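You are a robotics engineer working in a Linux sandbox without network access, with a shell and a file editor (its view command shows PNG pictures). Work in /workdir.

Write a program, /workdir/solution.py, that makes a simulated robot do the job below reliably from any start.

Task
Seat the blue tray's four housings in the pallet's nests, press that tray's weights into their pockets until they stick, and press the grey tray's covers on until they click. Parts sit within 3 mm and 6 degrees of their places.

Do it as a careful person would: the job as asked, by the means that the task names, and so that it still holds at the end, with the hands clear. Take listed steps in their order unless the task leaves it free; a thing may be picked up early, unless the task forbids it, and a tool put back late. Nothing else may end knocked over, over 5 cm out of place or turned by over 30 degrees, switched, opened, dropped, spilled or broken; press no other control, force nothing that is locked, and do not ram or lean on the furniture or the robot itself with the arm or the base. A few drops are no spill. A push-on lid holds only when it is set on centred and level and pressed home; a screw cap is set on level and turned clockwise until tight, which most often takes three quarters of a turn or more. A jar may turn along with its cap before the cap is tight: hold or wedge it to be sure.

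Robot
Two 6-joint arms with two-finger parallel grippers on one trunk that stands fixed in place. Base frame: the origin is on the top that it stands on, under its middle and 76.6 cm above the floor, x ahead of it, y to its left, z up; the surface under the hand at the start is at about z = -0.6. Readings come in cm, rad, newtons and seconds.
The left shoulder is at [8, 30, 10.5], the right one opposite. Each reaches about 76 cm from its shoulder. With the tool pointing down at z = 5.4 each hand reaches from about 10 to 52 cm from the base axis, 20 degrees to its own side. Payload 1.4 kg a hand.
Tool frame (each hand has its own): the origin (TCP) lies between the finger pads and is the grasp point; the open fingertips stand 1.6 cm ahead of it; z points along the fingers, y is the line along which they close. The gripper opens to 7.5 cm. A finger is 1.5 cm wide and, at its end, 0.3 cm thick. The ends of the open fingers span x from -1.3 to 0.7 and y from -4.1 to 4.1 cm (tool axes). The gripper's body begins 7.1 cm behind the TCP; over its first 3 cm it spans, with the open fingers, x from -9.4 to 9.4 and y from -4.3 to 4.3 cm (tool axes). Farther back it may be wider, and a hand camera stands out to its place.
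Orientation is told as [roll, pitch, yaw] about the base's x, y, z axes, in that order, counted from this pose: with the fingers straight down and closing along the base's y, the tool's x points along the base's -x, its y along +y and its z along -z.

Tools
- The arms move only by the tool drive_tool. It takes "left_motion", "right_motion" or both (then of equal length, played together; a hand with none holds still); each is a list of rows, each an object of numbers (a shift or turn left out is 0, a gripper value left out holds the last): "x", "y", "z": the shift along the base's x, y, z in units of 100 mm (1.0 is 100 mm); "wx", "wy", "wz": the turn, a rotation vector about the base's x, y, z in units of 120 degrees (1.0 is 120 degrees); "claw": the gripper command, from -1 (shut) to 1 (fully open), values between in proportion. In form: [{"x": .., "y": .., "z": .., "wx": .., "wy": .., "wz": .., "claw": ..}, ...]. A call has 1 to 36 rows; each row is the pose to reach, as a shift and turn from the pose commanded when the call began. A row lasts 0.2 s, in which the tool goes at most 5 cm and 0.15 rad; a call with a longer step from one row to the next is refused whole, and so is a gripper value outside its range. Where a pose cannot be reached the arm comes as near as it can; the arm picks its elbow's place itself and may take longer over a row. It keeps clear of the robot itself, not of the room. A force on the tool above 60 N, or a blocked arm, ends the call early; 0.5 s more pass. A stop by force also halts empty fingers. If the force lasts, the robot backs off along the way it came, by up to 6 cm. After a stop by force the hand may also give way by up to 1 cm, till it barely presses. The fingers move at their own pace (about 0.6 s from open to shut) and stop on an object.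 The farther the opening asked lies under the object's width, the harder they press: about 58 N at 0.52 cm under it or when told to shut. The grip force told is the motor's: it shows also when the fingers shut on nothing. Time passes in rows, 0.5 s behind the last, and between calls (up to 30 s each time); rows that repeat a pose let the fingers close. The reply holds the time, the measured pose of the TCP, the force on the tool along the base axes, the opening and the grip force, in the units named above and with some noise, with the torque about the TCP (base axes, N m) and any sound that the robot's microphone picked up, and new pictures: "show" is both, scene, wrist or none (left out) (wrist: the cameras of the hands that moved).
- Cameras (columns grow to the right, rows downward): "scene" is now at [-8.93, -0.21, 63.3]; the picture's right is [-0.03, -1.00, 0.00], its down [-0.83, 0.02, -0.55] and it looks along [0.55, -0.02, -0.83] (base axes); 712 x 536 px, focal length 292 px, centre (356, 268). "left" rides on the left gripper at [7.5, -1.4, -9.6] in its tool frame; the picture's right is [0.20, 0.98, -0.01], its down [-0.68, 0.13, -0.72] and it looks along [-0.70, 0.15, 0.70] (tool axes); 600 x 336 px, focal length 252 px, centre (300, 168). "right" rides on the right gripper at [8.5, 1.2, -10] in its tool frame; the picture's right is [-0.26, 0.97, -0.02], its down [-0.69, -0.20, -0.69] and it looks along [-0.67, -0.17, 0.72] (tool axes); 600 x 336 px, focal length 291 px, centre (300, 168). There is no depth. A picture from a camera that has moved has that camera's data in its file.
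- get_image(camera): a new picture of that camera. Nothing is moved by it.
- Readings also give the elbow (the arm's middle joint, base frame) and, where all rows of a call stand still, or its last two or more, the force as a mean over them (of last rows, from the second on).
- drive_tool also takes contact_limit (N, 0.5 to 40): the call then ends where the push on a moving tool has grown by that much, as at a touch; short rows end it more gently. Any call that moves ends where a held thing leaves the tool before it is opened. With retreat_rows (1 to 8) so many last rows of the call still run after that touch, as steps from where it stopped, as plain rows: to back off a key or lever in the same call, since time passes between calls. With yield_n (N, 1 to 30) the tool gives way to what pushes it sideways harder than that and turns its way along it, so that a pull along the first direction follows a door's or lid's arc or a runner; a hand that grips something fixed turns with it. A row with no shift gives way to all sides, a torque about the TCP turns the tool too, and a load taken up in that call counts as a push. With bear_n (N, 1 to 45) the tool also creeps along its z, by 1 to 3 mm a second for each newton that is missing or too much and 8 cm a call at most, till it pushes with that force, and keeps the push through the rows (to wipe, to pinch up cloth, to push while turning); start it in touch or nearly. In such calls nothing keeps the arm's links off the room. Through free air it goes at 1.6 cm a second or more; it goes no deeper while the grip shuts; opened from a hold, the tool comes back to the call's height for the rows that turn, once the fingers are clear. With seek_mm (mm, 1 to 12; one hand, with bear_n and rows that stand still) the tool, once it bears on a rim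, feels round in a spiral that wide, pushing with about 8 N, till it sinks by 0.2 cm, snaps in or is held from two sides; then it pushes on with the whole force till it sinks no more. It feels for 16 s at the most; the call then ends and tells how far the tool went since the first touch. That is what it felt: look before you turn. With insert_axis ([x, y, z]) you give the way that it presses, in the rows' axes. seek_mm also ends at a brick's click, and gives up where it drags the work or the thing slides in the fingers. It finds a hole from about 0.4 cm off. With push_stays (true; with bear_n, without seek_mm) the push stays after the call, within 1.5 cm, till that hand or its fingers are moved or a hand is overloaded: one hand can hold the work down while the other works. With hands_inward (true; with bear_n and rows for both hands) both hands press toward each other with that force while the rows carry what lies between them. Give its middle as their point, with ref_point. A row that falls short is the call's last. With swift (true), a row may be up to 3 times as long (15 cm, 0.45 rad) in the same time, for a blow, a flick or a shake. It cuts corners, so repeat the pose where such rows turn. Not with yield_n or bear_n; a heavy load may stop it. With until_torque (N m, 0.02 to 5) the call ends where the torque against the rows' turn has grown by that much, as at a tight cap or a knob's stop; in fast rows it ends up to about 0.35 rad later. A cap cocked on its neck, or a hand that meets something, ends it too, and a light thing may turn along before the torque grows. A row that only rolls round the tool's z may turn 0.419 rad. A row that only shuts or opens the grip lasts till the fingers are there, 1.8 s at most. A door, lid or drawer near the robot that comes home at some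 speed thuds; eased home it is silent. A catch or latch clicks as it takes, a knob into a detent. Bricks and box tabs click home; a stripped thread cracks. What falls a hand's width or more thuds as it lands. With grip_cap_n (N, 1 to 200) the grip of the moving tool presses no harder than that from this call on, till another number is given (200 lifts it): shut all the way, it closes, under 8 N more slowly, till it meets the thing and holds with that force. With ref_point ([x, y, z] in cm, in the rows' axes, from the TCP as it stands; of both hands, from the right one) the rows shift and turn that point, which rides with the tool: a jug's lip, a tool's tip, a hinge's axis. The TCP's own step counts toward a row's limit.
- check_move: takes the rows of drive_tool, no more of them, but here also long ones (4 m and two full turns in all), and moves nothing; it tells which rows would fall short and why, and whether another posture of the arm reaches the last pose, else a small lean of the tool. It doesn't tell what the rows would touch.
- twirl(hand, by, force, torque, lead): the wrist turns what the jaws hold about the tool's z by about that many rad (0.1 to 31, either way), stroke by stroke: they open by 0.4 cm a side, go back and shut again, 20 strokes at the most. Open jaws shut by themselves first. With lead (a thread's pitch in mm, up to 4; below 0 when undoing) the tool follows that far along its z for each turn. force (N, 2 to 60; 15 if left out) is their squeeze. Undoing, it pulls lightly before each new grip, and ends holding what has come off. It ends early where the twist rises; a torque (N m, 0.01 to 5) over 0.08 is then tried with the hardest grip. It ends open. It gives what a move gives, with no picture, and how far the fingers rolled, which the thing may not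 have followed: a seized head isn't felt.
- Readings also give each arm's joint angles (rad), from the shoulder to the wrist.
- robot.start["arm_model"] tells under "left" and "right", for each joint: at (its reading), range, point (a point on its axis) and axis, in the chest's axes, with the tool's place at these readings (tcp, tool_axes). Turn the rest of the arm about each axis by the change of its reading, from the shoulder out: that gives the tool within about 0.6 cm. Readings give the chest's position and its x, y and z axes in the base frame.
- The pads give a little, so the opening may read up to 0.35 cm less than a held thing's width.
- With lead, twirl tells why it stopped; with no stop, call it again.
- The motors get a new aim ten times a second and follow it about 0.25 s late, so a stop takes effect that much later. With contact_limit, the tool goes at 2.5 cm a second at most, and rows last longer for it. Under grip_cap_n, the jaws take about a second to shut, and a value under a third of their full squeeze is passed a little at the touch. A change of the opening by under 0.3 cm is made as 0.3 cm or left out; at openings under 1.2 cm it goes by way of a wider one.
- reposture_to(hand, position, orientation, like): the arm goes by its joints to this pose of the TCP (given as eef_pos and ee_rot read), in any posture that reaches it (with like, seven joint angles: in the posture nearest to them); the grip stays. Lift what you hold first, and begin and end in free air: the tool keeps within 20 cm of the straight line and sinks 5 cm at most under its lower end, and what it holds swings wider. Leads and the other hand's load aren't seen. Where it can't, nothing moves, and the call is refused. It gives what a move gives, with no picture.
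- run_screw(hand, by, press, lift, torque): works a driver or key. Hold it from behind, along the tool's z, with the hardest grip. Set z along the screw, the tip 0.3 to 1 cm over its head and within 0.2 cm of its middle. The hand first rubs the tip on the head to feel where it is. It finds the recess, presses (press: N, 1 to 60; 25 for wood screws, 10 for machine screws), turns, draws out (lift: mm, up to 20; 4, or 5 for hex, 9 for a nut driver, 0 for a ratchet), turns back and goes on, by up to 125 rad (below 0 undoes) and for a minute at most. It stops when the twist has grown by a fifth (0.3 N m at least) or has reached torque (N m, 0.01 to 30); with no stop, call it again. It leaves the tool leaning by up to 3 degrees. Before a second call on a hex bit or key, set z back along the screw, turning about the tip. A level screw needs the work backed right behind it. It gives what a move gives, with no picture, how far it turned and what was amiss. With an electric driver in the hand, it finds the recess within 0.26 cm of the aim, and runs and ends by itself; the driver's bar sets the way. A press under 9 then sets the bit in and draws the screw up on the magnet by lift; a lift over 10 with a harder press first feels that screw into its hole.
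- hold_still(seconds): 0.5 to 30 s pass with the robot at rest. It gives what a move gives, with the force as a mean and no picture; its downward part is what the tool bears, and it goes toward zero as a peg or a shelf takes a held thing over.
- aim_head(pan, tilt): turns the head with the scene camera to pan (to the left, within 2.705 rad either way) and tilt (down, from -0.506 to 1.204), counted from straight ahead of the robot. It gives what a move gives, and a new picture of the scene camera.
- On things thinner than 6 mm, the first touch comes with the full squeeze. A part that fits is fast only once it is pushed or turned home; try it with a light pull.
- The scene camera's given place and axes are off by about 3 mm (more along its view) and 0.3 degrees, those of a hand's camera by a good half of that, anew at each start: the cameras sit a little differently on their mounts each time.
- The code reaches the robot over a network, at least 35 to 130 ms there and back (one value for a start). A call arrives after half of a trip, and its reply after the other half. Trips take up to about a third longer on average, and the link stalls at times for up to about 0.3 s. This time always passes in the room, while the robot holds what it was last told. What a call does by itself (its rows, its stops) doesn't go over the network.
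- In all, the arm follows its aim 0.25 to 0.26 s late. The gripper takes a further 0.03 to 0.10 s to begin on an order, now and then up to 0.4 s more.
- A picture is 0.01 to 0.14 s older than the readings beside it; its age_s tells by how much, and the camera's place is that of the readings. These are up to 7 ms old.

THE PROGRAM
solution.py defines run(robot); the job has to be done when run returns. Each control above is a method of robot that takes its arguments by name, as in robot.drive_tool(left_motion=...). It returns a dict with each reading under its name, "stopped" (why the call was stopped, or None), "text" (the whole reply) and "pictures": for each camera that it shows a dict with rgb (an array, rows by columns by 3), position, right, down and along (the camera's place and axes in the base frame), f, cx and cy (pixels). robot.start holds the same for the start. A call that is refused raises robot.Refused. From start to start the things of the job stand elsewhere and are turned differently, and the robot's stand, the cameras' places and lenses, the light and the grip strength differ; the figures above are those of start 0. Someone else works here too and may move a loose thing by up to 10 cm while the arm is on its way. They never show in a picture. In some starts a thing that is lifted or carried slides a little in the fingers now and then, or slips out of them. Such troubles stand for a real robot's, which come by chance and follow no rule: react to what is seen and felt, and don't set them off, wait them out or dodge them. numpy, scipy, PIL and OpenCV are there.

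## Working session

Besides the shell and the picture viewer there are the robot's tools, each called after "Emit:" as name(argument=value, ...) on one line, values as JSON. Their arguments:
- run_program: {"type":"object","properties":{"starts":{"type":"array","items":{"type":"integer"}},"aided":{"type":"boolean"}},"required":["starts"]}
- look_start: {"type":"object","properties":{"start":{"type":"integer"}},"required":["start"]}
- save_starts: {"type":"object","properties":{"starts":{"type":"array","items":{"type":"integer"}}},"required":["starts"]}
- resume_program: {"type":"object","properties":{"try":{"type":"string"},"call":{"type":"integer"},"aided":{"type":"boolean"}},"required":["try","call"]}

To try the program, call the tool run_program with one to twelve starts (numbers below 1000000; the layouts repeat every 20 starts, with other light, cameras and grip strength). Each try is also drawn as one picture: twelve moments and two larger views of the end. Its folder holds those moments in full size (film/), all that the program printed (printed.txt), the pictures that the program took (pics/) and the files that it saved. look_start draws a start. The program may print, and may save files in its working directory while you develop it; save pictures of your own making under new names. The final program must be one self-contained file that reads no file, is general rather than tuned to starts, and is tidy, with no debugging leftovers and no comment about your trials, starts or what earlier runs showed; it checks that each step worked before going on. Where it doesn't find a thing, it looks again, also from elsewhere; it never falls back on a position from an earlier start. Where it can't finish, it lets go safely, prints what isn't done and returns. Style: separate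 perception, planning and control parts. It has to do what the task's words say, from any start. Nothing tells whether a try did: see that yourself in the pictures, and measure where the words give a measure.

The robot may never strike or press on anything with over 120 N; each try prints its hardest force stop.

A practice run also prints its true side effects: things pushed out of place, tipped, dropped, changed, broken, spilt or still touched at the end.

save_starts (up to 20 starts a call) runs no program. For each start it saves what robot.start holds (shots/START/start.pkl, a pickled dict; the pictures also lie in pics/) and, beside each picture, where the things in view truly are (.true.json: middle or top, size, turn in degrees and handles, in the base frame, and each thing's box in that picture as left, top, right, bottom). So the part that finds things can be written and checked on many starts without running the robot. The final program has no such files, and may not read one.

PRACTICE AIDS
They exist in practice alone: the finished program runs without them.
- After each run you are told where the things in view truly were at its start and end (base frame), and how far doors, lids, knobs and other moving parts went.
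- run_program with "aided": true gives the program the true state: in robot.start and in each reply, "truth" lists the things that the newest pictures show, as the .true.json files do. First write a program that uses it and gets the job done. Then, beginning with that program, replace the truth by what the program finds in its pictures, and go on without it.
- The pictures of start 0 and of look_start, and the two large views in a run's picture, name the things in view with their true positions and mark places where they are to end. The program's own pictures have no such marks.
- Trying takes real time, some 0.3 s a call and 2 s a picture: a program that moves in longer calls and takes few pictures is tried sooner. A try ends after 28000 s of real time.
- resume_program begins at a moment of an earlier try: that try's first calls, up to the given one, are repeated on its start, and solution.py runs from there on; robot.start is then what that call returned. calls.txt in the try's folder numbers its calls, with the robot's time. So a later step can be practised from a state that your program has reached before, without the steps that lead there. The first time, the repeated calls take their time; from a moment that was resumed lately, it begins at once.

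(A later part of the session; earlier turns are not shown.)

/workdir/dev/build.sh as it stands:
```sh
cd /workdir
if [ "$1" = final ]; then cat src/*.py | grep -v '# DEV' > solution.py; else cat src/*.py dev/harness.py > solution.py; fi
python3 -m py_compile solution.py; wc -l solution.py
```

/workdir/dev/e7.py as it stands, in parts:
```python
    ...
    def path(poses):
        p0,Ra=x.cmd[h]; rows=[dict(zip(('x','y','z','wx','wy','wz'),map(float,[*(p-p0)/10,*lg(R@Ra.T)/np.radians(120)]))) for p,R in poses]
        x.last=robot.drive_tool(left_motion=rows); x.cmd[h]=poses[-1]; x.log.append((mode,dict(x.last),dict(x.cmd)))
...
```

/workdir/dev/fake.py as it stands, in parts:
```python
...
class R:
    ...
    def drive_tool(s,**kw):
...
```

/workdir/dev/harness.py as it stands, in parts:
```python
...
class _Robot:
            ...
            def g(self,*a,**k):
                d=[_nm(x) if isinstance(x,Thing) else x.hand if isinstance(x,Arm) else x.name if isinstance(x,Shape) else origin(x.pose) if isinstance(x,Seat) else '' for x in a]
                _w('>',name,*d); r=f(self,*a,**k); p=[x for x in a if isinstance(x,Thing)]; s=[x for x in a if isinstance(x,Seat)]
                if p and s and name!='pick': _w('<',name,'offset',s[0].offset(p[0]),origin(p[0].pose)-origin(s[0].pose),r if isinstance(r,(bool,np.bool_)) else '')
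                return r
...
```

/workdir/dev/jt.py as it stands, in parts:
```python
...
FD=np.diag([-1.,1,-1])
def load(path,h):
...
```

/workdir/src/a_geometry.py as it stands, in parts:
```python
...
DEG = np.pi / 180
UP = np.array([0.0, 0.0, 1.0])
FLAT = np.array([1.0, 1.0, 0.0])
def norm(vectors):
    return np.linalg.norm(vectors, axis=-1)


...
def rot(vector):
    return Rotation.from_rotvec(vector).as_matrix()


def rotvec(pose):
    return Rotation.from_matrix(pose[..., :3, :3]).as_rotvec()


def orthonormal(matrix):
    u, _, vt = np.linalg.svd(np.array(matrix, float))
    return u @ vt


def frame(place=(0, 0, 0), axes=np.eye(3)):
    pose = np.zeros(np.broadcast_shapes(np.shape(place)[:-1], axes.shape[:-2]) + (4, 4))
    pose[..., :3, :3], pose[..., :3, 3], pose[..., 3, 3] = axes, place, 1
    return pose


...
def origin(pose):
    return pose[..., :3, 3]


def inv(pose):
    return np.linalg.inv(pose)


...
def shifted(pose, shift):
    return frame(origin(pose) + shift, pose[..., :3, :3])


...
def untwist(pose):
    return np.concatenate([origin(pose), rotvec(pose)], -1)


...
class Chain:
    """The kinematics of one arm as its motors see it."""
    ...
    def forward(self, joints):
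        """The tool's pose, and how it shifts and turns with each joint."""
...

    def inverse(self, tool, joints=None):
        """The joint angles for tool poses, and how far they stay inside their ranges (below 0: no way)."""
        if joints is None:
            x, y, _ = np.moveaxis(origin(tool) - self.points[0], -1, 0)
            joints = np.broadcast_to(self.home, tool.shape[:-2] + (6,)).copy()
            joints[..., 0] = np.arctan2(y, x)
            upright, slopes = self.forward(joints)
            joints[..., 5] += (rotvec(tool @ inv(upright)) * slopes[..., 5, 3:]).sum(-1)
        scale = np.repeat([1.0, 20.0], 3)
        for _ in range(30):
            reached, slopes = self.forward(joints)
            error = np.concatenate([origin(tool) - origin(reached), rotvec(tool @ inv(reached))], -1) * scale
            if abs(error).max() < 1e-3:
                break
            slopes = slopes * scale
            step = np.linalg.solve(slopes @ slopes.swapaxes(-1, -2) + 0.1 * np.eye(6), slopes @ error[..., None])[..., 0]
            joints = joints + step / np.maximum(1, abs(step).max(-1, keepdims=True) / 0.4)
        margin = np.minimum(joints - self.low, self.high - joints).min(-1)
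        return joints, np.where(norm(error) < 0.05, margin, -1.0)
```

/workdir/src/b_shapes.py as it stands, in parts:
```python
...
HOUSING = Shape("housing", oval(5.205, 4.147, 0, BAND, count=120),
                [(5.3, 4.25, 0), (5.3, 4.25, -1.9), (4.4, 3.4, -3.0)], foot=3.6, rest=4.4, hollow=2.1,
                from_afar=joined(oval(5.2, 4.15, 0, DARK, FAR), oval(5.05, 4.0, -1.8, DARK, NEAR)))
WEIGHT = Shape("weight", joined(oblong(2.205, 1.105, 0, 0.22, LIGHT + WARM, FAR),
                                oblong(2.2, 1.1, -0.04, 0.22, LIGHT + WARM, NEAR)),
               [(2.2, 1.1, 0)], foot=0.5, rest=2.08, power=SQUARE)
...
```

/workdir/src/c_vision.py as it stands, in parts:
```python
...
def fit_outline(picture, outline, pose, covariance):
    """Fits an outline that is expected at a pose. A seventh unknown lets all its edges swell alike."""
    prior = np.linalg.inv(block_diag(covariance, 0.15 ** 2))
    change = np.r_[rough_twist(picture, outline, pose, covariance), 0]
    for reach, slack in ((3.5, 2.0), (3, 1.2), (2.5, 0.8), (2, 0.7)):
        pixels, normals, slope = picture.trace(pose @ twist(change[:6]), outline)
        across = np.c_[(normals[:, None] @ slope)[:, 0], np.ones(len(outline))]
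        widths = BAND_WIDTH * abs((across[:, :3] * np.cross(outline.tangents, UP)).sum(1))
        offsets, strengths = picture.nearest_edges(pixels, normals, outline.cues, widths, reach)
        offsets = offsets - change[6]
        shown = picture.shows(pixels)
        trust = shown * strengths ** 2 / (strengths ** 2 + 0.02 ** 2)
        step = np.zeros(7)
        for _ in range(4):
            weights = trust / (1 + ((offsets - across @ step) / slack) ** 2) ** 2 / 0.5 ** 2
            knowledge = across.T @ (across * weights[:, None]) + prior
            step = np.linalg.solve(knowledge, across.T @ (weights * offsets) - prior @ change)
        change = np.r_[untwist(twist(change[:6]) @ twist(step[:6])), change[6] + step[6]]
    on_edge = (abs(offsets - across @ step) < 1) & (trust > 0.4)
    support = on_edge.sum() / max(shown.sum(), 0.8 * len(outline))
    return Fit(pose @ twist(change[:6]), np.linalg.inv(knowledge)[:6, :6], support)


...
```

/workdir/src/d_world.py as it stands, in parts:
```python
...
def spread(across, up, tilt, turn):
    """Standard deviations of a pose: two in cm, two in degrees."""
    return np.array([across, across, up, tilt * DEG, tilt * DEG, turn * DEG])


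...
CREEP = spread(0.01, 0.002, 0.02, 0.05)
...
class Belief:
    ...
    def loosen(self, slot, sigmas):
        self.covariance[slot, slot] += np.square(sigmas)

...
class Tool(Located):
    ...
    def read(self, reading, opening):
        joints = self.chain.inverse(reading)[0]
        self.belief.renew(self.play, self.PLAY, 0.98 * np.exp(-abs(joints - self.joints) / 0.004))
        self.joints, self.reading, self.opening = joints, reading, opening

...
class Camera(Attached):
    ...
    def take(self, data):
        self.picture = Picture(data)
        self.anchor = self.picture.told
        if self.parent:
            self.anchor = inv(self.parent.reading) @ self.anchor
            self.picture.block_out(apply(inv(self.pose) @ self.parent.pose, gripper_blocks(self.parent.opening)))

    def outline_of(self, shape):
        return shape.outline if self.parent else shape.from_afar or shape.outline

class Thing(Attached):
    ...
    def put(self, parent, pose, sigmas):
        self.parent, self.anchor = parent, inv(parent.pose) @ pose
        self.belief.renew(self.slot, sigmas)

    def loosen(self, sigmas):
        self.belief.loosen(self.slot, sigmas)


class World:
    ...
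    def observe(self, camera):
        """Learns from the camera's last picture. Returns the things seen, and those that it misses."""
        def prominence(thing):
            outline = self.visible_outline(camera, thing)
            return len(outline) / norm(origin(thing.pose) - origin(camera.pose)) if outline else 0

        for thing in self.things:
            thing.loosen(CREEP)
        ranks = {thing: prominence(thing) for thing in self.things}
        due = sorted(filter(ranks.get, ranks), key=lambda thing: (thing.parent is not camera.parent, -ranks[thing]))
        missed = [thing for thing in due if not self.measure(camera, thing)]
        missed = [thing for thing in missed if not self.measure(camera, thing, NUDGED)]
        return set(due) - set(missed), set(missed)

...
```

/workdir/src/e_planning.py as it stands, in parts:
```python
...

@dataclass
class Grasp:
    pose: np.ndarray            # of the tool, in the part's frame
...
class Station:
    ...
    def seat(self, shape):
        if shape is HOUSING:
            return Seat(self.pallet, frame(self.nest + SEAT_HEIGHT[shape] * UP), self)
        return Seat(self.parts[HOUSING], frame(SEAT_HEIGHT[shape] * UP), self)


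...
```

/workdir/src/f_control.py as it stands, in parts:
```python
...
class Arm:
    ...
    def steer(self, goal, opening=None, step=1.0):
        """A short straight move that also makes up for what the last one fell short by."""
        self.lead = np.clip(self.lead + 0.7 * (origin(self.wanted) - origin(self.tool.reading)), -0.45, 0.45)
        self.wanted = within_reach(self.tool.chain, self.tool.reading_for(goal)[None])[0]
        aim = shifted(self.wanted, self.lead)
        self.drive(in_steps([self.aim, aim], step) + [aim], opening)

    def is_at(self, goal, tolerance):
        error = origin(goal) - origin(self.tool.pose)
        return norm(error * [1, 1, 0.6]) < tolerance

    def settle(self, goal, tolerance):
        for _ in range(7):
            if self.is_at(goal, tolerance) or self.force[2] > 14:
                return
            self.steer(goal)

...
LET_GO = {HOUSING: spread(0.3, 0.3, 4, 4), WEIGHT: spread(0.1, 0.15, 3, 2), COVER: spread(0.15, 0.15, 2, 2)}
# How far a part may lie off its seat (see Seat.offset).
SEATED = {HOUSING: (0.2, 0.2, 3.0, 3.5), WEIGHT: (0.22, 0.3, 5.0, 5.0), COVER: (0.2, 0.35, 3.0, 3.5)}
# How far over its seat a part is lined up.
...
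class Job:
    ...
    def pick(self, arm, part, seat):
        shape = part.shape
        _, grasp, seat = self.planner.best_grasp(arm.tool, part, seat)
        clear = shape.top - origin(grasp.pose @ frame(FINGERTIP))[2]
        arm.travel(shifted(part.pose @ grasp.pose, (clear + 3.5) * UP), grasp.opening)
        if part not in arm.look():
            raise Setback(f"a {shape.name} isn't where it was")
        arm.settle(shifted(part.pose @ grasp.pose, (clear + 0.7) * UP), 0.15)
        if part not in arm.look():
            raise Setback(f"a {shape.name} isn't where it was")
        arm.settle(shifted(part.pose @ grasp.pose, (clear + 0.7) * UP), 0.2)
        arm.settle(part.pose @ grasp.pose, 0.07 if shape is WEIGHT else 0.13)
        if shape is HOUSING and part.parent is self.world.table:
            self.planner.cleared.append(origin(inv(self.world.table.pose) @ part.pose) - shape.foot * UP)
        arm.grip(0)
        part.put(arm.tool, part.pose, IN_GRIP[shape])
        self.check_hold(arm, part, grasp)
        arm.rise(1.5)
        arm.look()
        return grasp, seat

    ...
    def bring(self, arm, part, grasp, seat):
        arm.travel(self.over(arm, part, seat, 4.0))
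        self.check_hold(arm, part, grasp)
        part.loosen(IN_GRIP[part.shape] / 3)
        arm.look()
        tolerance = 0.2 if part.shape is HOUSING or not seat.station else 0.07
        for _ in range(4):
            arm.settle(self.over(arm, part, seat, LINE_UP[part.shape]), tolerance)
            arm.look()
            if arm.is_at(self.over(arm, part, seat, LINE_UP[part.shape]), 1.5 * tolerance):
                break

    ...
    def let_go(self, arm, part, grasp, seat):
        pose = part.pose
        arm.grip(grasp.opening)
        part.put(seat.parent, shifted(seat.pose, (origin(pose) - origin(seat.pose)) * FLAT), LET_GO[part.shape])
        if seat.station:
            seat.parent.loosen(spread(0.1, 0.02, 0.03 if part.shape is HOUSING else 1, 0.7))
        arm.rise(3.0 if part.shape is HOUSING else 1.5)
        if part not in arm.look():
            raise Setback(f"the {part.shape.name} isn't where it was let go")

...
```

```bash
cd /workdir && cat > /tmp/a.py <<'E'
import sys; sys.path.insert(0,'dev')
from jt import *
np.set_printoptions(precision=3)
for s in (0,7):
    p=f'runs/013_start{s}/log.pkl'
    ch,O=load(p,'left'); L=pickle.load(open(p,'rb'))
    A=[];B=[];C=[]
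    for nm,kw,r in L:
        if nm=='get_image' and 'left' in r['pictures']:
            d=r['pictures']['left']; cam=frame(d['position'],orthonormal([d['right'],d['down'],d['along']]).T)
            if 'left_eef_pos' in r: last=r
            rd=frame(last['left_eef_pos'],Rotation.from_euler('xyz',last['left_ee_rot']).as_matrix()@FD)
            A.append(inv(rd)@cam); B.append(inv(ch.forward(np.array(last['left_joint angles'])[ch.JOINTS])[0])@cam)
        if 'left_eef_pos' in r: last=r
    A=np.array(A);B=np.array(B)
    print('anchor sd',untwist(A@inv(A[0])).std(0),untwist(B@inv(B[0])).std(0), d['position'],d['right'])
    D=np.array([untwist(inv(o['rd'])@ch.forward(o['qr'])[0]) for o in O]); print('fk(qr)-rd',D.mean(0),D.std(0))
    print('qr-q sd',1e3*np.array([o['qr']-o['q'] for o in O if o['rd'][0,3]<42]).std(0))
    X=np.array([np.r_[o['qc'][-1]-p['qc'][-1],o['qc'][-1]-o['q'],o['qc'][-1]-o['qr']] for p,o in zip(O,O[1:]) if len(o['qc'])<6 and o['rd'][0,3]<42 and abs(o['F'][2])<3])*1e3
    for j in range(6):
        th=4 if j==0 else 8 if j<3 else 12
        print(j,*[f"{sg}: n{(m:=sg*X[:,j]>th).sum()} {X[m,6+j].mean():.1f}±{X[m,6+j].std():.1f} / {X[m,12+j].mean():.1f}±{X[m,12+j].std():.1f}" for sg in(1,-1)])
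print([o['qr'][0] for o in O if 247<o['n']<264],[round(o['q'][0],4) for o in O if 247<o['n']<264],[round(o['qc'][-1,0],4) for o in O if 247<o['n']<264],sep='\n')
E
python3 /tmp/a.py 2>&1 | sed 's/np.float64//g'
```

```text
anchor sd [ 0.023  0.016  0.025  0.001  0.001  0.001] [ 0.032  0.025  0.032  0.001  0.001  0.001] [16.420 -3.980 17.570] [-0.289  0.952 -0.099]
fk(qr)-rd [-0.002  0.013  0.003 -0.000 -0.000 -0.000] [ 0.025  0.024  0.027  0.001  0.001  0.001]
qr-q sd [ 0.667  0.968  1.230  1.090  0.787  0.941]
0 1: n10 0.7±2.1 / 0.6±2.0 -1: n10 -1.8±1.7 / -1.3±1.6
1 1: n31 5.5±3.3 / 5.9±3.1 -1: n28 -4.8±3.2 / -4.5±3.4
2 1: n42 0.1±5.1 / -0.4±5.2 -1: n32 -3.1±4.8 / -3.8±4.5
3 1: n30 6.3±3.6 / 6.5±3.2 -1: n40 -4.9±4.0 / -4.9±4.1
4 1: n9 8.2±2.1 / 8.3±2.3 -1: n13 -4.9±5.2 / -5.1±5.2
5 1: n12 9.0±1.7 / 9.1±1.8 -1: n11 -9.9±2.6 / -10.3±2.9
anchor sd [ 0.017  0.016  0.016  0.001  0.001  0.001] [ 0.023  0.025  0.029  0.001  0.001  0.001] [19.690 -2.610 17.810] [-0.359  0.931 -0.058]
fk(qr)-rd [ 0.002  0.002  0.005  0.000 -0.000  0.000] [ 0.023  0.028  0.026  0.001  0.001  0.001]
qr-q sd [ 0.695  1.085  1.694  1.310  0.825  0.887]
0 1: n18 1.6±1.6 / 1.9±1.6 -1: n7 0.4±1.7 / 0.6±2.1
1 1: n28 2.7±3.2 / 3.1±3.3 -1: n22 -5.4±4.0 / -4.9±4.0
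2 1: n44 3.5±5.7 / 2.7±6.3 -1: n43 -3.4±7.5 / -4.3±7.3
3 1: n38 7.8±6.4 / 8.2±6.3 -1: n40 -9.7±4.6 / -9.3±4.9
4 1: n11 7.0±2.9 / 7.0±2.6 -1: n17 -5.4±5.5 / -5.7±5.4
5 1: n9 7.9±1.9 / 8.0±2.3 -1: n12 -8.6±3.5 / -8.5±3.2
[(0.895), (0.897), (0.901), (0.899), (0.899), (0.899), (0.901), (0.894), (0.897), (0.897), (0.892), (0.894), (0.894), (0.892)]
[(0.8949), (0.8969), (0.9012), (0.8988), (0.8988), (0.8986), (0.8998), (0.8937), (0.8964), (0.8964), (0.8923), (0.8949), (0.8938), (0.8933)]
[(0.8966), (0.8994), (0.9008), (0.8993), (0.8997), (0.9), (0.9005), (0.8936), (0.8961), (0.8968), (0.8928), (0.8937), (0.8935), (0.8938)]
```

```bash
cd /workdir && cat > dev/x_play.py <<'E'
import pickle
FD=np.diag([-1.,1,-1])
def run(robot):
    h='left'; ch=Chain(robot.start,h); log=[]
    rd=lambda r:frame(r[h+'_eef_pos'],Rotation.from_euler('xyz',r[h+'_ee_rot']).as_matrix()@FD)
    S=dict(aim=rd(robot.start))
    def go(P,tag):
        P=np.array(P); M=np.c_[(origin(P)-origin(S['aim']))/10,rotvec(P@inv(S['aim']))/(120*DEG)]
        r=robot.drive_tool(left_motion=[dict(zip(('x','y','z','wx','wy','wz'),m.tolist())) for m in M]); S['aim']=P[-1]
        if r['stopped'] or 'out of reach' in r['text']: print(tag,r['stopped'])
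        log.append((tag,P[-1],rd(r),np.array(r[h+'_joint angles'])[ch.JOINTS],r[h+'_contact_force']))
    def far(G):
        a=S['aim']; s=np.linspace(0,1,13)[1:,None]; go(list(frame(origin(a)+s*(origin(G)-origin(a)),rot(s*rotvec(G@inv(a)))@a[:3,:3]))+[G],'far')
    for name,G in (('pallet',frame([30,2,10],rot([0,0,-.8])@FD)),('far',frame([53,28,8],rot([0,-.17,0])@FD))):
        far(G); q0=ch.inverse(G)[0]
        for roll in (0,.05):
            for k in list(range(1,8))+list(range(6,-8,-1))+list(range(-6,6)):
                q=q0+k*np.array([.0008,.0015,.002,0,0,0])*[1,1,-1,1,1,1]
                go(ch.forward(np.array([q+[0,0,0,0,0,roll],q,q]))[0],(name,roll))
    pickle.dump((dict(robot.start),log),open('x.pkl','wb'))
E
cat src/a_geometry.py dev/x_play.py > solution.py
```

```text
(no output)
```

Emit:
run_program(starts=[7], aided=true)

```text
start 7: the program ran to its end; ended at 159 s after 134 calls; force stops 0; side effects: none; picture: runs/014_start7/film.png
truly, at the start (base frame, cm): nest pallet middle [34.1, 5.3, 0.9], turned -93.0 degrees; speaker housing middle [31.5, 24.8, 2.2], turned 1.0 degrees; speaker housing middle [29.9, 37.8, 2.2], turned -5.0 degrees; speaker housing middle [43.6, 24.2, 2.2], turned -51.0 degrees; speaker housing middle [44.3, 36.8, 2.2], turned -171.0 degrees; ballast weight middle [53.3, 21.2, 1.4], turned -7.0 degrees; housing cover middle [39.0, -14.8, 0.9], turned 43.0 degrees; ballast weight middle [53.2, 26.0, 1.4], turned 163.0 degrees; housing cover middle [37.6, -26.5, 0.9], turned 164.0 degrees; ballast weight middle [53.9, 31.2, 1.4], turned -167.0 degrees; housing cover middle [23.9, -10.9, 1.0], turned 110.0 degrees; ballast weight middle [54.6, 36.7, 1.4], turned 8.0 degrees; housing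 cover middle [24.0, -25.0, 0.9], turned 161.0 degrees; housing tray middle [40.6, 30.1, 0.6], turned 85.0 degrees; steel weight middle [31.7, -39.9, 1.2], turned -11.0 degrees; work board middle [46.6, 39.9, -0.2], turned -95.0 degrees
truly, at the end (base frame, cm): nest pallet middle [34.1, 5.3, 0.9], turned -93.0 degrees; speaker housing middle [31.5, 24.8, 2.2], turned 1.0 degrees; speaker housing middle [29.9, 37.8, 2.2], turned -5.0 degrees; speaker housing middle [43.6, 24.2, 2.2], turned -51.0 degrees; speaker housing middle [44.3, 36.8, 2.2], turned -171.0 degrees; ballast weight middle [53.3, 21.2, 1.4], turned -7.0 degrees; housing cover middle [39.0, -14.8, 0.9], turned 43.0 degrees; ballast weight middle [53.2, 26.0, 1.4], turned 163.0 degrees; housing cover middle [37.6, -26.5, 0.9], turned 164.0 degrees; ballast weight middle [53.9, 31.2, 1.4], turned -167.0 degrees; housing cover middle [23.9, -10.9, 1.0], turned 110.0 degrees; ballast weight middle [54.6, 36.7, 1.4], turned 8.0 degrees; housing cover middle [24.0, -25.0, 0.9], turned 161.0 degrees; housing tray middle [40.6, 30.1, 0.6], turned 85.0 degrees; work board middle [46.6, 39.9, -0.2], turned -95.0 degrees; steel weight middle [63.0, 38.5, 0.2], turned -104.0 degrees
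```

```bash
cd /workdir && cat > dev/plot.py <<'E'
import cv2,numpy as np
def panel(series,title,w=390,h=210):
    im=np.full((h,w,3),255,np.uint8); al=np.concatenate(series); lo,hi=al.min()-1e-9,al.max()+1e-9
    for s,c in zip(series,[(0,0,0),(0,0,255),(255,0,0),(0,160,0)]):
        p=np.c_[np.linspace(5,w-5,len(s)),h-8-(np.array(s)-lo)/(hi-lo)*(h-30)].astype(np.int32); cv2.polylines(im,[p],False,c,1,cv2.LINE_AA)
        for u in p: cv2.circle(im,tuple(u.tolist()),2,c,-1)
    cv2.putText(im,f'{title} [{lo:.1f},{hi:.1f}]',(4,14),0,.45,(0,0,0)); cv2.rectangle(im,(0,0),(w-1,h-1),(160,160,160)); return im
E
cat > /tmp/a.py <<'E'
import sys; sys.path.insert(0,'dev')
from jt import *; from plot import *
st,log=pickle.load(open('runs/014_start7/x.pkl','rb')); ch=Chain(st,'left'); rows=[]
for name in('pallet','far'):
  for roll in(0,.05):
    l=[x for x in log if x[0]==(name,roll)]; qc=ch.inverse(np.array([x[1] for x in l]))[0]; q=ch.inverse(np.array([x[2] for x in l]))[0]; qr=np.array([x[3] for x in l])
    rows.append(np.hstack([panel([1e3*(a[:,j]-qc[13,j]) for a in(qc,q,qr)],f'{name} roll{roll} j{j}') for j in range(4)]))
cv2.imwrite('v/a.png',np.vstack(rows))
E
python3 /tmp/a.py
```

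```text
(no output)
```

View /workdir/v/a.png

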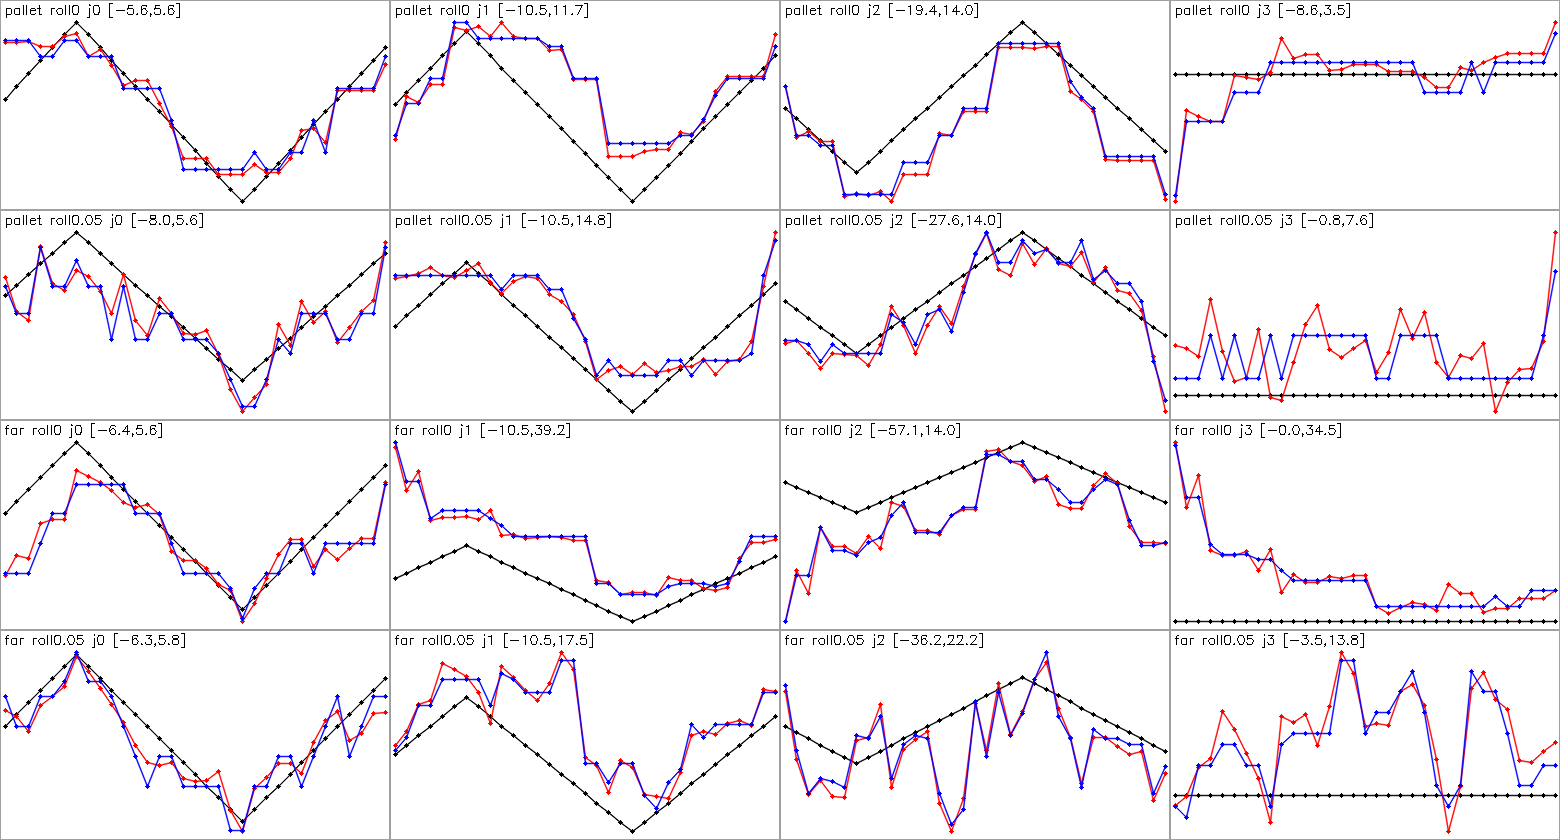

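```bash
cd /workdir && cat > dev/ed.py <<'E'
def ed(f,*pairs):
    p='/workdir/'+(f if '/' in f else [x for x in __import__('glob').glob('src/*.py',root_dir='/workdir') if x.startswith('src/'+f)][0]); s=open(p).read()
    for a,b in zip(pairs[::2],pairs[1::2]):
        assert s.count(a)==1,(s.count(a),a); s=s.replace(a,b)
    open(p,'w').write(s)
E
python3 - <<'E'
import sys; sys.path.insert(0,'dev')
from ed import ed
ed('c','/ 0.5 ** 2\n','/ EDGE_NOISE ** 2\n','@dataclass\nclass Fit:','EDGE_NOISE = 0.9                # pixels; generous, as neighbouring points err alike\n\n\n@dataclass\nclass Fit:')
ed('d','''            self.anchor = inv(self.parent.reading) @ self.anchor
''','''            self.anchor = inv(self.parent.reading) @ self.anchor

    def mask_gripper(self):
        if self.parent:
''','''        for thing in self.things:
            thing.loosen(CREEP)
''','''        camera.mask_gripper()
        for thing in self.things:
            thing.loosen(CREEP)
''')
ed('a','''    def inverse(self, tool''','''    def swung(self, tool, shift):
        """The tool's pose after a small shift that is made with the wrist at rest."""
        joints = self.inverse(tool)[0]
        before, slopes = self.forward(joints)
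        joints[:3] += np.linalg.solve(slopes[:3, :3].T, shift)
        return self.forward(joints)[0] @ inv(before) @ tool

    def inverse(self, tool''')
ed('f','aim = shifted(self.wanted, self.lead)','aim = self.tool.chain.swung(self.wanted, self.lead)','self.lead + 0.7 *','self.lead + 0.6 *',
'''        return norm(error * [1, 1, 0.6]) < tolerance
''','''        return norm(error * FLAT) < across and abs(error[2]) < up
''','def is_at(self, goal, tolerance)','def is_at(self, goal, across, up)','def settle(self, goal, tolerance)','def settle(self, goal, across, up=0.2)','self.is_at(goal, tolerance) or','self.is_at(goal, across, up) or',
'(clear + 0.7) * UP), 0.15)','(clear + 0.7) * UP), 0.25)','(clear + 0.7) * UP), 0.2)\n','(clear + 0.7) * UP), 0.3, 0.3)\n','0.07 if shape is WEIGHT else 0.13)','0.2, 0.15 if shape is HOUSING else 0.08)','1.5 * tolerance):','1.5 * tolerance, 0.3):',
'''        part.put(seat.parent, shifted(seat.pose, (origin(pose) - origin(seat.pose)) * FLAT), LET_GO[part.shape])
''','''        if seat.station and part.shape is HOUSING:
            part.put(seat.parent, seat.pose, spread(0.04, 0.02, 0.3, 1.3))
        else:
            part.put(seat.parent, shifted(seat.pose, (origin(pose) - origin(seat.pose)) * FLAT), LET_GO[part.shape])
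''','HOUSING: (0.2, 0.2, 3.0, 3.5)','HOUSING: (0.25, 0.25, 4.0, 4.5)')
E
sh dev/build.sh
```

```text
1389 solution.py
```

Emit:
run_program(starts=[0,7,10,14], aided=true)

```text
start 0: the program ran to its end; ended at 598 s after 441 calls; force stops 0; side effects: none; picture: runs/015_start0/film.png
truly, at the start (base frame, cm): nest pallet middle [29.8, -0.7, 0.6], turned -83.0 degrees; speaker housing middle [25.1, 19.2, 2.0], turned 17.0 degrees; speaker housing middle [25.7, 31.1, 2.0], turned -54.0 degrees; speaker housing middle [37.4, 18.8, 2.0], turned 135.0 degrees; speaker housing middle [37.9, 29.2, 2.0], turned 157.0 degrees; ballast weight middle [46.8, 18.8, 1.2], turned -177.0 degrees; housing cover middle [38.5, -20.2, 0.6], turned -95.0 degrees; ballast weight middle [47.0, 24.0, 1.2], turned -179.0 degrees; housing cover middle [40.2, -31.2, 0.6], turned 178.0 degrees; ballast weight middle [46.9, 28.5, 1.2], turned -164.0 degrees; housing cover middle [25.3, -20.7, 0.6], turned 127.0 degrees; ballast weight middle [46.4, 33.5, 1.2], turned 172.0 degrees; housing cover middle [24.2, -31.8, 0.6], turned 38.0 degrees; housing tray middle [33.9, 25.5, 0.4], turned 93.0 degrees; work board middle [38.4, 36.1, -0.4], turned -87.0 degrees; cover tray middle [31.9, -26.0, -0.2], turned -88.0 degrees
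truly, at the end (base frame, cm): nest pallet middle [29.8, -0.7, 0.6], turned -83.0 degrees; speaker housing middle [24.2, -6.6, 2.4], turned 5.0 degrees; speaker housing middle [23.0, 3.8, 2.4], turned 7.0 degrees; speaker housing middle [36.5, -5.1, 2.4], turned -174.0 degrees; speaker housing middle [35.3, 5.3, 2.4], turned -174.0 degrees; housing cover middle [35.5, 5.3, 4.5], turned 6.0 degrees; ballast weight middle [24.2, -6.6, 2.4], turned -175.0 degrees; housing cover middle [36.3, -5.1, 4.5], turned -173.0 degrees; ballast weight middle [36.5, -5.1, 2.4], turned -174.0 degrees; housing cover middle [22.8, 3.8, 4.5], turned -172.0 degrees; housing cover middle [24.0, -6.6, 4.5], turned -175.0 degrees; steel weight middle [27.2, -51.6, 0.7], turned 4.0 degrees; steel weight middle [27.3, -55.1, 0.9], turned -61.0 degrees; steel weight middle [27.2, -48.3, 0.9], turned 46.0 degrees; steel weight middle [28.4, -49.2, 1.3], turned 33.0 degrees; steel weight middle [31.0, -51.9, 1.3], turned -164.0 degrees
truly, parts that move: kitchen scale tare button slides from 0 (shut) to 2 (open) mm: -0 at the start, -0 to -0 on the way, -0 at the end
done [3, 3, 3, 3] real 823 cpu 49

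start 7: the program ran to its end; ended at 492 s after 393 calls; force stops 0; side effects: none; picture: runs/015_start7/film.png
truly, at the start (base frame, cm): nest pallet middle [34.1, 5.3, 0.9], turned -93.0 degrees; speaker housing middle [31.5, 24.8, 2.2], turned 1.0 degrees; speaker housing middle [29.9, 37.8, 2.2], turned -5.0 degrees; speaker housing middle [43.6, 24.2, 2.2], turned -51.0 degrees; speaker housing middle [44.3, 36.8, 2.2], turned -171.0 degrees; ballast weight middle [53.3, 21.2, 1.4], turned -7.0 degrees; housing cover middle [39.0, -14.8, 0.9], turned 43.0 degrees; ballast weight middle [53.2, 26.0, 1.4], turned 163.0 degrees; housing cover middle [37.6, -26.5, 0.9], turned 164.0 degrees; ballast weight middle [53.9, 31.2, 1.4], turned -167.0 degrees; housing cover middle [23.9, -10.9, 1.0], turned 110.0 degrees; ballast weight middle [54.6, 36.7, 1.4], turned 8.0 degrees; housing cover middle [24.0, -25.0, 0.9], turned 161.0 degrees; housing tray middle [40.6, 30.1, 0.6], turned 85.0 degrees; steel weight middle [31.7, -39.9, 1.2], turned -11.0 degrees; work board middle [46.6, 39.9, -0.2], turned -95.0 degrees
truly, at the end (base frame, cm): nest pallet middle [34.1, 5.3, 0.9], turned -93.0 degrees; speaker housing middle [27.6, 0.3, 2.6], turned -3.0 degrees; speaker housing middle [28.1, 10.7, 2.6], turned -3.0 degrees; speaker housing middle [40.1, -0.2, 2.6], turned -3.0 degrees; speaker housing middle [40.6, 10.2, 2.6], turned 179.0 degrees; housing cover middle [27.9, 10.7, 4.7], turned 177.0 degrees; ballast weight middle [40.1, -0.2, 2.7], turned 178.0 degrees; housing cover middle [39.9, -0.2, 4.7], turned 180.0 degrees; housing cover middle [40.4, 10.2, 4.7], turned 178.0 degrees; housing cover middle [27.4, 0.3, 4.7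], turned 178.0 degrees; steel weight middle [25.1, -53.8, 2.0], turned 79.0 degrees; steel weight middle [22.2, -48.7, 1.1], turned -70.0 degrees; steel weight middle [23.8, -56.2, 1.7], turned -51.0 degrees; steel weight middle [23.4, -53.6, 0.9], turned 8.0 degrees; steel weight middle [25.0, -54.1, 1.5], turned 129.0 degrees; steel weight middle [24.0, -57.2, 1.2], turned -157.0 degrees
done [3, 3, 3, 3] real 667 cpu 41

start 10: the program ran to its end; ended at 700 s after 535 calls; force stops 0; side effects: none; picture: runs/015_start10/film.png
truly, at the start (base frame, cm): nest pallet middle [34.0, -8.3, 0.7], turned -96.0 degrees; speaker housing middle [31.1, 13.0, 2.0], turned -29.0 degrees; speaker housing middle [33.2, 23.5, 2.0], turned 5.0 degrees; speaker housing middle [43.3, 11.1, 2.0], turned -147.0 degrees; speaker housing middle [46.4, 22.9, 2.0], turned 53.0 degrees; ballast weight middle [53.4, 8.5, 1.2], turned 179.0 degrees; housing cover middle [37.5, -26.7, 0.7], turned -47.0 degrees; ballast weight middle [53.6, 14.2, 1.2], turned 175.0 degrees; housing cover middle [38.8, -38.0, 0.7], turned 36.0 degrees; ballast weight middle [54.9, 18.9, 1.2], turned -38.0 degrees; housing cover middle [25.5, -25.4, 0.7], turned -52.0 degrees; ballast weight middle [55.3, 24.2, 1.2], turned 5.0 degrees; housing cover middle [23.9, -36.9, 0.7], turned 125.0 degrees; mobile phone middle [45.6, 34.0, 0.3], turned -95.0 degrees; work board middle [47.3, 27.3, -0.4], turned -96.0 degrees; cover tray middle [31.1, -31.8, -0.1], turned -97.0 degrees
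truly, at the end (base frame, cm): nest pallet middle [34.0, -8.3, 0.7], turned -96.0 degrees; speaker housing middle [39.6, -14.1, 2.4], turned -5.0 degrees; speaker housing middle [28.2, -2.5, 2.4], turned -6.0 degrees; speaker housing middle [27.3, -12.9, 2.4], turned 175.0 degrees; speaker housing middle [40.6, -3.8, 2.4], turned -6.0 degrees; ballast weight middle [39.6, -14.1, 2.5], turned 175.0 degrees; housing cover middle [40.4, -3.8, 4.5], turned 175.0 degrees; ballast weight middle [27.3, -12.9, 2.5], turned 174.0 degrees; housing cover middle [38.8, -38.0, 0.7], turned 36.0 degrees; housing cover middle [28.4, -2.5, 4.5], turned -6.0 degrees; ballast weight middle [28.2, -2.5, 2.5], turned -6.0 degrees; housing cover middle [23.9, -36.9, 0.7], turned 125.0 degrees; steel weight middle [22.8, -54.2, 1.0], turned 36.0 degrees; steel weight middle [23.8, -55.3, 1.3], turned 24.0 degrees; steel weight middle [22.3, -57.5, 0.7], turned -5.0 degrees; steel weight middle [27.0, -57.5, 2.0], turned -67.0 degrees
truly, parts that move: kitchen scale tare button slides from 0 (shut) to 2 (open) mm: -0 at the start, -0 to -0 on the way, -0 at the end
done [2, 3, 2, 2] real 991 cpu 64

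start 14: the program ran to its end; ended at 966 s after 841 calls; force stops 2, the hardest at 62 N; side effects: none; picture: runs/015_start14/film.png
truly, at the start (base frame, cm): nest pallet middle [33.1, 4.2, 1.1], turned -96.0 degrees; speaker housing middle [30.8, 27.5, 2.4], turned -7.0 degrees; speaker housing middle [29.9, 38.3, 2.4], turned 77.0 degrees; speaker housing middle [43.0, 25.7, 2.4], turned 168.0 degrees; speaker housing middle [43.9, 38.1, 2.4], turned 20.0 degrees; ballast weight middle [53.1, 21.6, 1.6], turned 152.0 degrees; housing cover middle [39.2, -14.0, 1.1], turned 157.0 degrees; ballast weight middle [53.4, 27.6, 1.6], turned 173.0 degrees; housing cover middle [37.1, -25.3, 1.1], turned -130.0 degrees; ballast weight middle [54.0, 32.3, 1.6], turned 163.0 degrees; housing cover middle [21.5, -12.4, 1.2], turned -6.0 degrees; ballast weight middle [54.8, 37.7, 1.6], turned 174.0 degrees; housing cover middle [25.9, -22.6, 1.1], turned 84.0 degrees; housing tray middle [41.1, 31.2, 0.8], turned 84.0 degrees; steel weight middle [30.9, -38.7, 1.4], turned -12.0 degrees; work board middle [47.3, 40.8, 0.0], turned -96.0 degrees
truly, at the end (base frame, cm): nest pallet middle [33.1, 4.2, 1.1], turned -96.0 degrees; speaker housing middle [26.3, -0.4, 2.8], turned -6.0 degrees; speaker housing middle [27.4, 10.0, 2.8], turned -6.0 degrees; speaker housing middle [38.7, -1.6, 2.8], turned 172.0 degrees; speaker housing middle [39.7, 8.7, 2.8], turned -7.0 degrees; ballast weight middle [26.3, -0.4, 2.9], turned -4.0 degrees; housing cover middle [39.2, -14.0, 1.1], turned 157.0 degrees; ballast weight middle [38.7, -1.6, 2.9], turned 175.0 degrees; housing cover middle [27.2, 10.0, 4.9], turned 172.0 degrees; housing cover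 middle [39.2, 8.7, 5.2], turned -5.0 degrees; housing cover middle [25.9, -22.6, 1.1], turned 84.0 degrees; steel weight middle [24.1, -52.4, 2.2], turned 78.0 degrees; steel weight middle [22.7, -54.8, 1.9], turned -52.0 degrees; steel weight middle [24.0, -52.8, 1.7], turned 128.0 degrees; steel weight middle [22.4, -52.2, 1.1], turned 7.0 degrees; steel weight middle [22.9, -55.8, 1.4], turned -158.0 degrees
truly, parts that move: kitchen scale tare button slides from 0 (shut) to 2 (open) mm: -0 at the start, -0 to -0 on the way, -0 at the end
Setback: the weight isn't held.
done [2, 3, 2, 2] real 1599 cpu 72
```

```bash
cd /workdir && cat > dev/sum.py <<'E'
import sys,re
for d in sys.argv[1:]:
    txt=open(d+'/out.txt').read(); print('==',d,*re.findall(r'fing:\d+/(\S+)',txt))
    for blk in txt.split('> transfer ')[1:]:
        h=blk.split()[:2]; ns=re.findall(r'#(\d+)',blk); g=lambda k:(re.findall(r'< '+k+r' offset \[(.*?)\]',blk) or [''])[-1].split()
        f=lambda v:'%5.2f %5.2f %3.1f %3.1f'%tuple(map(float,v)) if v else ' '*19
        print(h[0][0],f'{h[1]:3}',f'#{ns[0]}+{int(ns[-1])-int(ns[0])}' if ns else '','| low',f(g('lower')),'| go',f(g('let_go')),'| end',f(g('transfer')),'snap'*('snap' in blk),*re.findall(r'PRINT (.*)',blk),*re.findall(r'heard: (?!snap)(.*)',blk),'STOP'*len(re.findall('stopped',blk,re.I)))
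E
python3 dev/sum.py runs/015_start{0,10,14}
```

```text
== runs/015_start0 0.80/4 0.93/1 0.92/5 0.91/2 0.93/2 0.85/19
l H4  #17+18 | low  0.25  0.25 0.7 0.5 | go  0.02  0.02 0.2 0.9 | end  0.02  0.02 0.2 0.9  
l H3  #36+19 | low  0.29  0.27 0.8 0.0 | go  0.01  0.01 0.1 0.2 | end  0.01  0.01 0.1 0.2  
l H2  #56+18 | low  0.13  0.33 0.2 0.1 | go  0.05  0.01 0.3 1.6 | end  0.05  0.01 0.3 1.6  
l H1  #75+18 | low  0.13  0.20 0.6 0.1 | go  0.01  0.01 0.1 0.4 | end  0.01  0.01 0.1 0.4  
l W7  #94+35 | low  0.10  0.23 0.1 0.5 | go  0.04  0.29 1.8 0.9 | end  0.06  0.22 2.9 0.4 snap 
l W8  #130+21 | low  0.04  0.32 0.2 0.4 | go  0.14  0.42 2.2 0.8 | end  0.14  0.42 2.2 0.8  
l W8  #152+26 | low  0.15  0.45 0.5 0.3 | go  0.09  0.36 2.8 0.4 | end  0.09  0.36 2.8 0.4  
l W8  #179+33 | low  0.00  0.26 0.4 0.3 | go  0.03  0.20 1.1 0.2 | end  0.12  0.21 1.2 0.1 snap 
l W6  #213+30 | low  0.10  0.29 0.5 0.2 | go  0.10  0.24 1.1 0.8 | end  0.11  0.22 0.7 1.3 snap 
l W5  #244+18 | low  0.09  0.41 0.7 0.4 | go  0.27  0.24 1.4 0.7 | end  0.27  0.24 1.4 0.7  
l W5  #263+33 | low  0.06  0.13 0.5 0.0 | go  0.07  0.19 1.5 0.9 | end  0.09  0.18 1.7 0.5 snap 
r C12 #297+28 | low  0.05  0.08 0.5 0.4 | go  0.12 -0.05 1.2 0.5 | end  0.12 -0.05 1.2 0.5 snap 
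r C9  #326+29 | low  0.20  0.40 0.8 0.2 | go  0.29  0.18 2.3 1.0 | end  0.29  0.18 2.3 1.0  
l C9  #356+30 | low  0.05  0.14 0.2 0.1 | go  0.08  0.02 0.6 0.2 | end  0.08  0.02 0.6 0.2 snap 
r C10 #387+24 | low  0.02  0.12 0.1 0.4 | go  0.09  0.00 0.2 0.2 | end  0.09  0.00 0.2 0.2 snap 
r C11 #412+29 | low  0.02  0.09 0.4 0.3 | go  0.12  0.03 0.2 0.1 | end  0.12  0.03 0.2 0.1 snap done [3, 3, 3, 3] real 823 cpu 49 
== runs/015_start10 0.80/2 0.95/1 0.94/1 0.91/2 0.94/1 0.93/2
l H4  #17+18 | low  0.29  0.21 0.8 0.0 | go  0.07  0.00 0.2 0.5 | end  0.07  0.00 0.2 0.5  
r H3  #36+22 | low  0.03  0.04 0.3 0.1 | go  0.02  0.02 0.4 0.5 | end  0.02  0.02 0.4 0.5  
l H1  #59+17 | low  0.26  0.23 0.6 0.5 | go  0.06  0.00 0.1 1.5 | end  0.06  0.00 0.1 1.5  
l H2  #77+19 | low  0.14  0.11 0.4 0.8 | go  0.01  0.00 0.1 0.1 | end  0.01  0.00 0.1 0.1  
l W6  #97+43 | low  0.12  0.26 0.3 0.4 | go  0.04  0.10 0.3 0.3 | end  0.02  0.02 0.6 0.2 snap 
l W8  #141+28 | low  0.08  0.25 0.5 0.3 | go  0.03  0.08 0.3 0.1 | end  0.04 -0.03 0.7 0.3 snap 
l W7  #170+31 | low  0.06  0.21 0.2 0.5 | go  0.03  0.13 0.4 0.9 | end  0.02  0.04 0.9 0.5 snap 
l W5  #202+22 | low  0.08  0.01 0.2 0.0 | go  0.12 -0.05 0.4 0.4 | end  0.12 -0.05 0.4 0.4  
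r W5  #225+28 | low  0.02  0.07 0.3 0.5 | go  0.02  0.08 2.0 0.2 | end  0.10  0.02 2.3 0.9 snap 
r C10 #254+22 | low  0.07  0.10 0.3 0.2 | go  0.13  0.01 0.1 0.3 | end  0.13  0.01 0.1 0.3 snap 
r C9  #277+28 | low  0.10  0.20 0.6 0.6 | go  0.20  0.07 0.8 0.7 | end  0.20  0.07 0.8 0.7 snap 
r C9  #306+30 | low  0.29  0.61 1.2 0.6 | go  0.51  0.24 4.9 2.3 | end  0.51  0.24 4.9 2.3  pop 
r C9  #337+29 | low  0.08  0.80 1.1 0.2 | go  0.15  0.30 11.6 1.6 | end  0.15  0.30 11.6 1.6  
r C9  #367+43 | low  0.25  1.06 0.8 0.1 | go  0.32  0.08 4.6 0.4 | end  0.32  0.08 4.6 0.4  
r C9  #411+29 | low  0.19  0.40 1.1 0.2 | go  0.19 -0.02 6.6 0.9 | end  0.19 -0.02 6.6 0.9  
r C9  #441+24 | low  0.16  0.04 0.5 0.3 | go  0.21 -0.15 1.6 0.3 | end  0.21 -0.15 1.6 0.3 snap 
r C9  #466+34 | low  0.49 -0.07 0.9 0.0 | go  0.58 -0.17 2.0 2.0 | end  0.58 -0.17 2.0 2.0  
r C9  #501+34 | low  0.19  0.06 0.5 0.3 | go  0.40 -0.23 5.2 4.0 | end  0.40 -0.23 5.2 4.0  done [2, 3, 2, 2] real 991 cpu 64 
== runs/015_start14 0.78/2 0.93/1 0.92/3 0.93/9 0.86/1 0.94/7
l H3  #17+18 | low  0.20  0.28 0.4 0.1 | go  0.04  0.01 0.2 0.1 | end  0.04  0.01 0.2 0.1  
l H1  #36+21 | low  0.26  0.28 0.4 0.2 | go  0.04  0.01 0.2 0.3 | end  0.04  0.01 0.2 0.3  
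l H2  #58+18 | low  0.09  0.22 0.3 0.5 | go  0.08  0.04 0.4 2.5 | end  0.08  0.04 0.4 2.5  
l H4  #77+18 | low  0.16  0.26 0.7 0.6 | go  0.03  0.01 0.3 1.4 | end  0.03  0.01 0.3 1.4  
l W7  #96+16 | low                     | go                     | end                      Setback: the weight isn't held. 
l W7  #113+30 | low  0.09  0.22 0.6 0.4 | go  0.03  0.24 1.8 1.0 | end  0.07  0.26 2.8 1.8 snap 
l W6  #144+21 | low  0.06  0.37 0.2 0.8 | go  0.24  0.22 1.4 0.9 | end  0.24  0.22 1.4 0.9  
l W6  #166+29 | low  0.09  0.43 0.5 0.1 | go  0.02  0.23 2.0 0.2 | end  0.06  0.22 3.0 0.6 snap 
l W5  #196+35 | low  0.04  0.18 0.2 0.1 | go  0.12  0.25 2.6 0.6 | end  0.04  0.19 2.0 0.8 snap 
l W8  #232+45 | low  0.03  0.34 0.2 0.7 | go  0.10  0.22 2.5 0.0 | end  0.07  0.20 3.2 0.5 snap 
r C10 #278+24 | low  0.03  0.19 0.4 0.0 | go  0.10  0.03 1.4 0.1 | end  0.10  0.03 1.4 0.1 snap 
l C9  #303+31 | low  0.02  0.50 0.9 0.2 | go  0.07  0.27 6.5 1.5 | end  0.07  0.27 6.5 1.5  
l C9  #335+26 | low  0.14  0.25 0.6 0.2 | go  0.03  0.25 5.1 1.0 | end  0.03  0.25 5.1 1.0  STOP
l C9  #362+80 | low  0.09  0.22 0.9 0.1 | go  0.20  0.21 2.7 0.4 | end  0.25  0.17 2.8 0.4  
l C9  #443+88 | low  0.06  0.21 0.8 0.3 | go  0.19  0.19 1.4 0.6 | end  0.18  0.19 1.4 0.6  STOP
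l C9  #532+80 | low  0.02  0.24 0.5 0.1 | go  0.13  0.22 0.9 0.2 | end  0.13  0.22 0.9 0.2  
l C9  #613+85 | low  0.03  0.21 0.6 0.1 | go  0.18  0.14 1.2 0.2 | end  0.18  0.14 1.2 0.2  
l C9  #699+72 | low  0.08 -0.02 0.9 0.1 | go  0.27  0.09 0.6 0.0 | end  0.27  0.09 0.6 0.0  
l C9  #772+69 | low  0.09  0.28 1.0 0.0 | go  0.32  0.13 1.9 0.8 | end  0.32  0.13 1.9 0.8  done [2, 3, 2, 2] real 1599 cpu 72 
```

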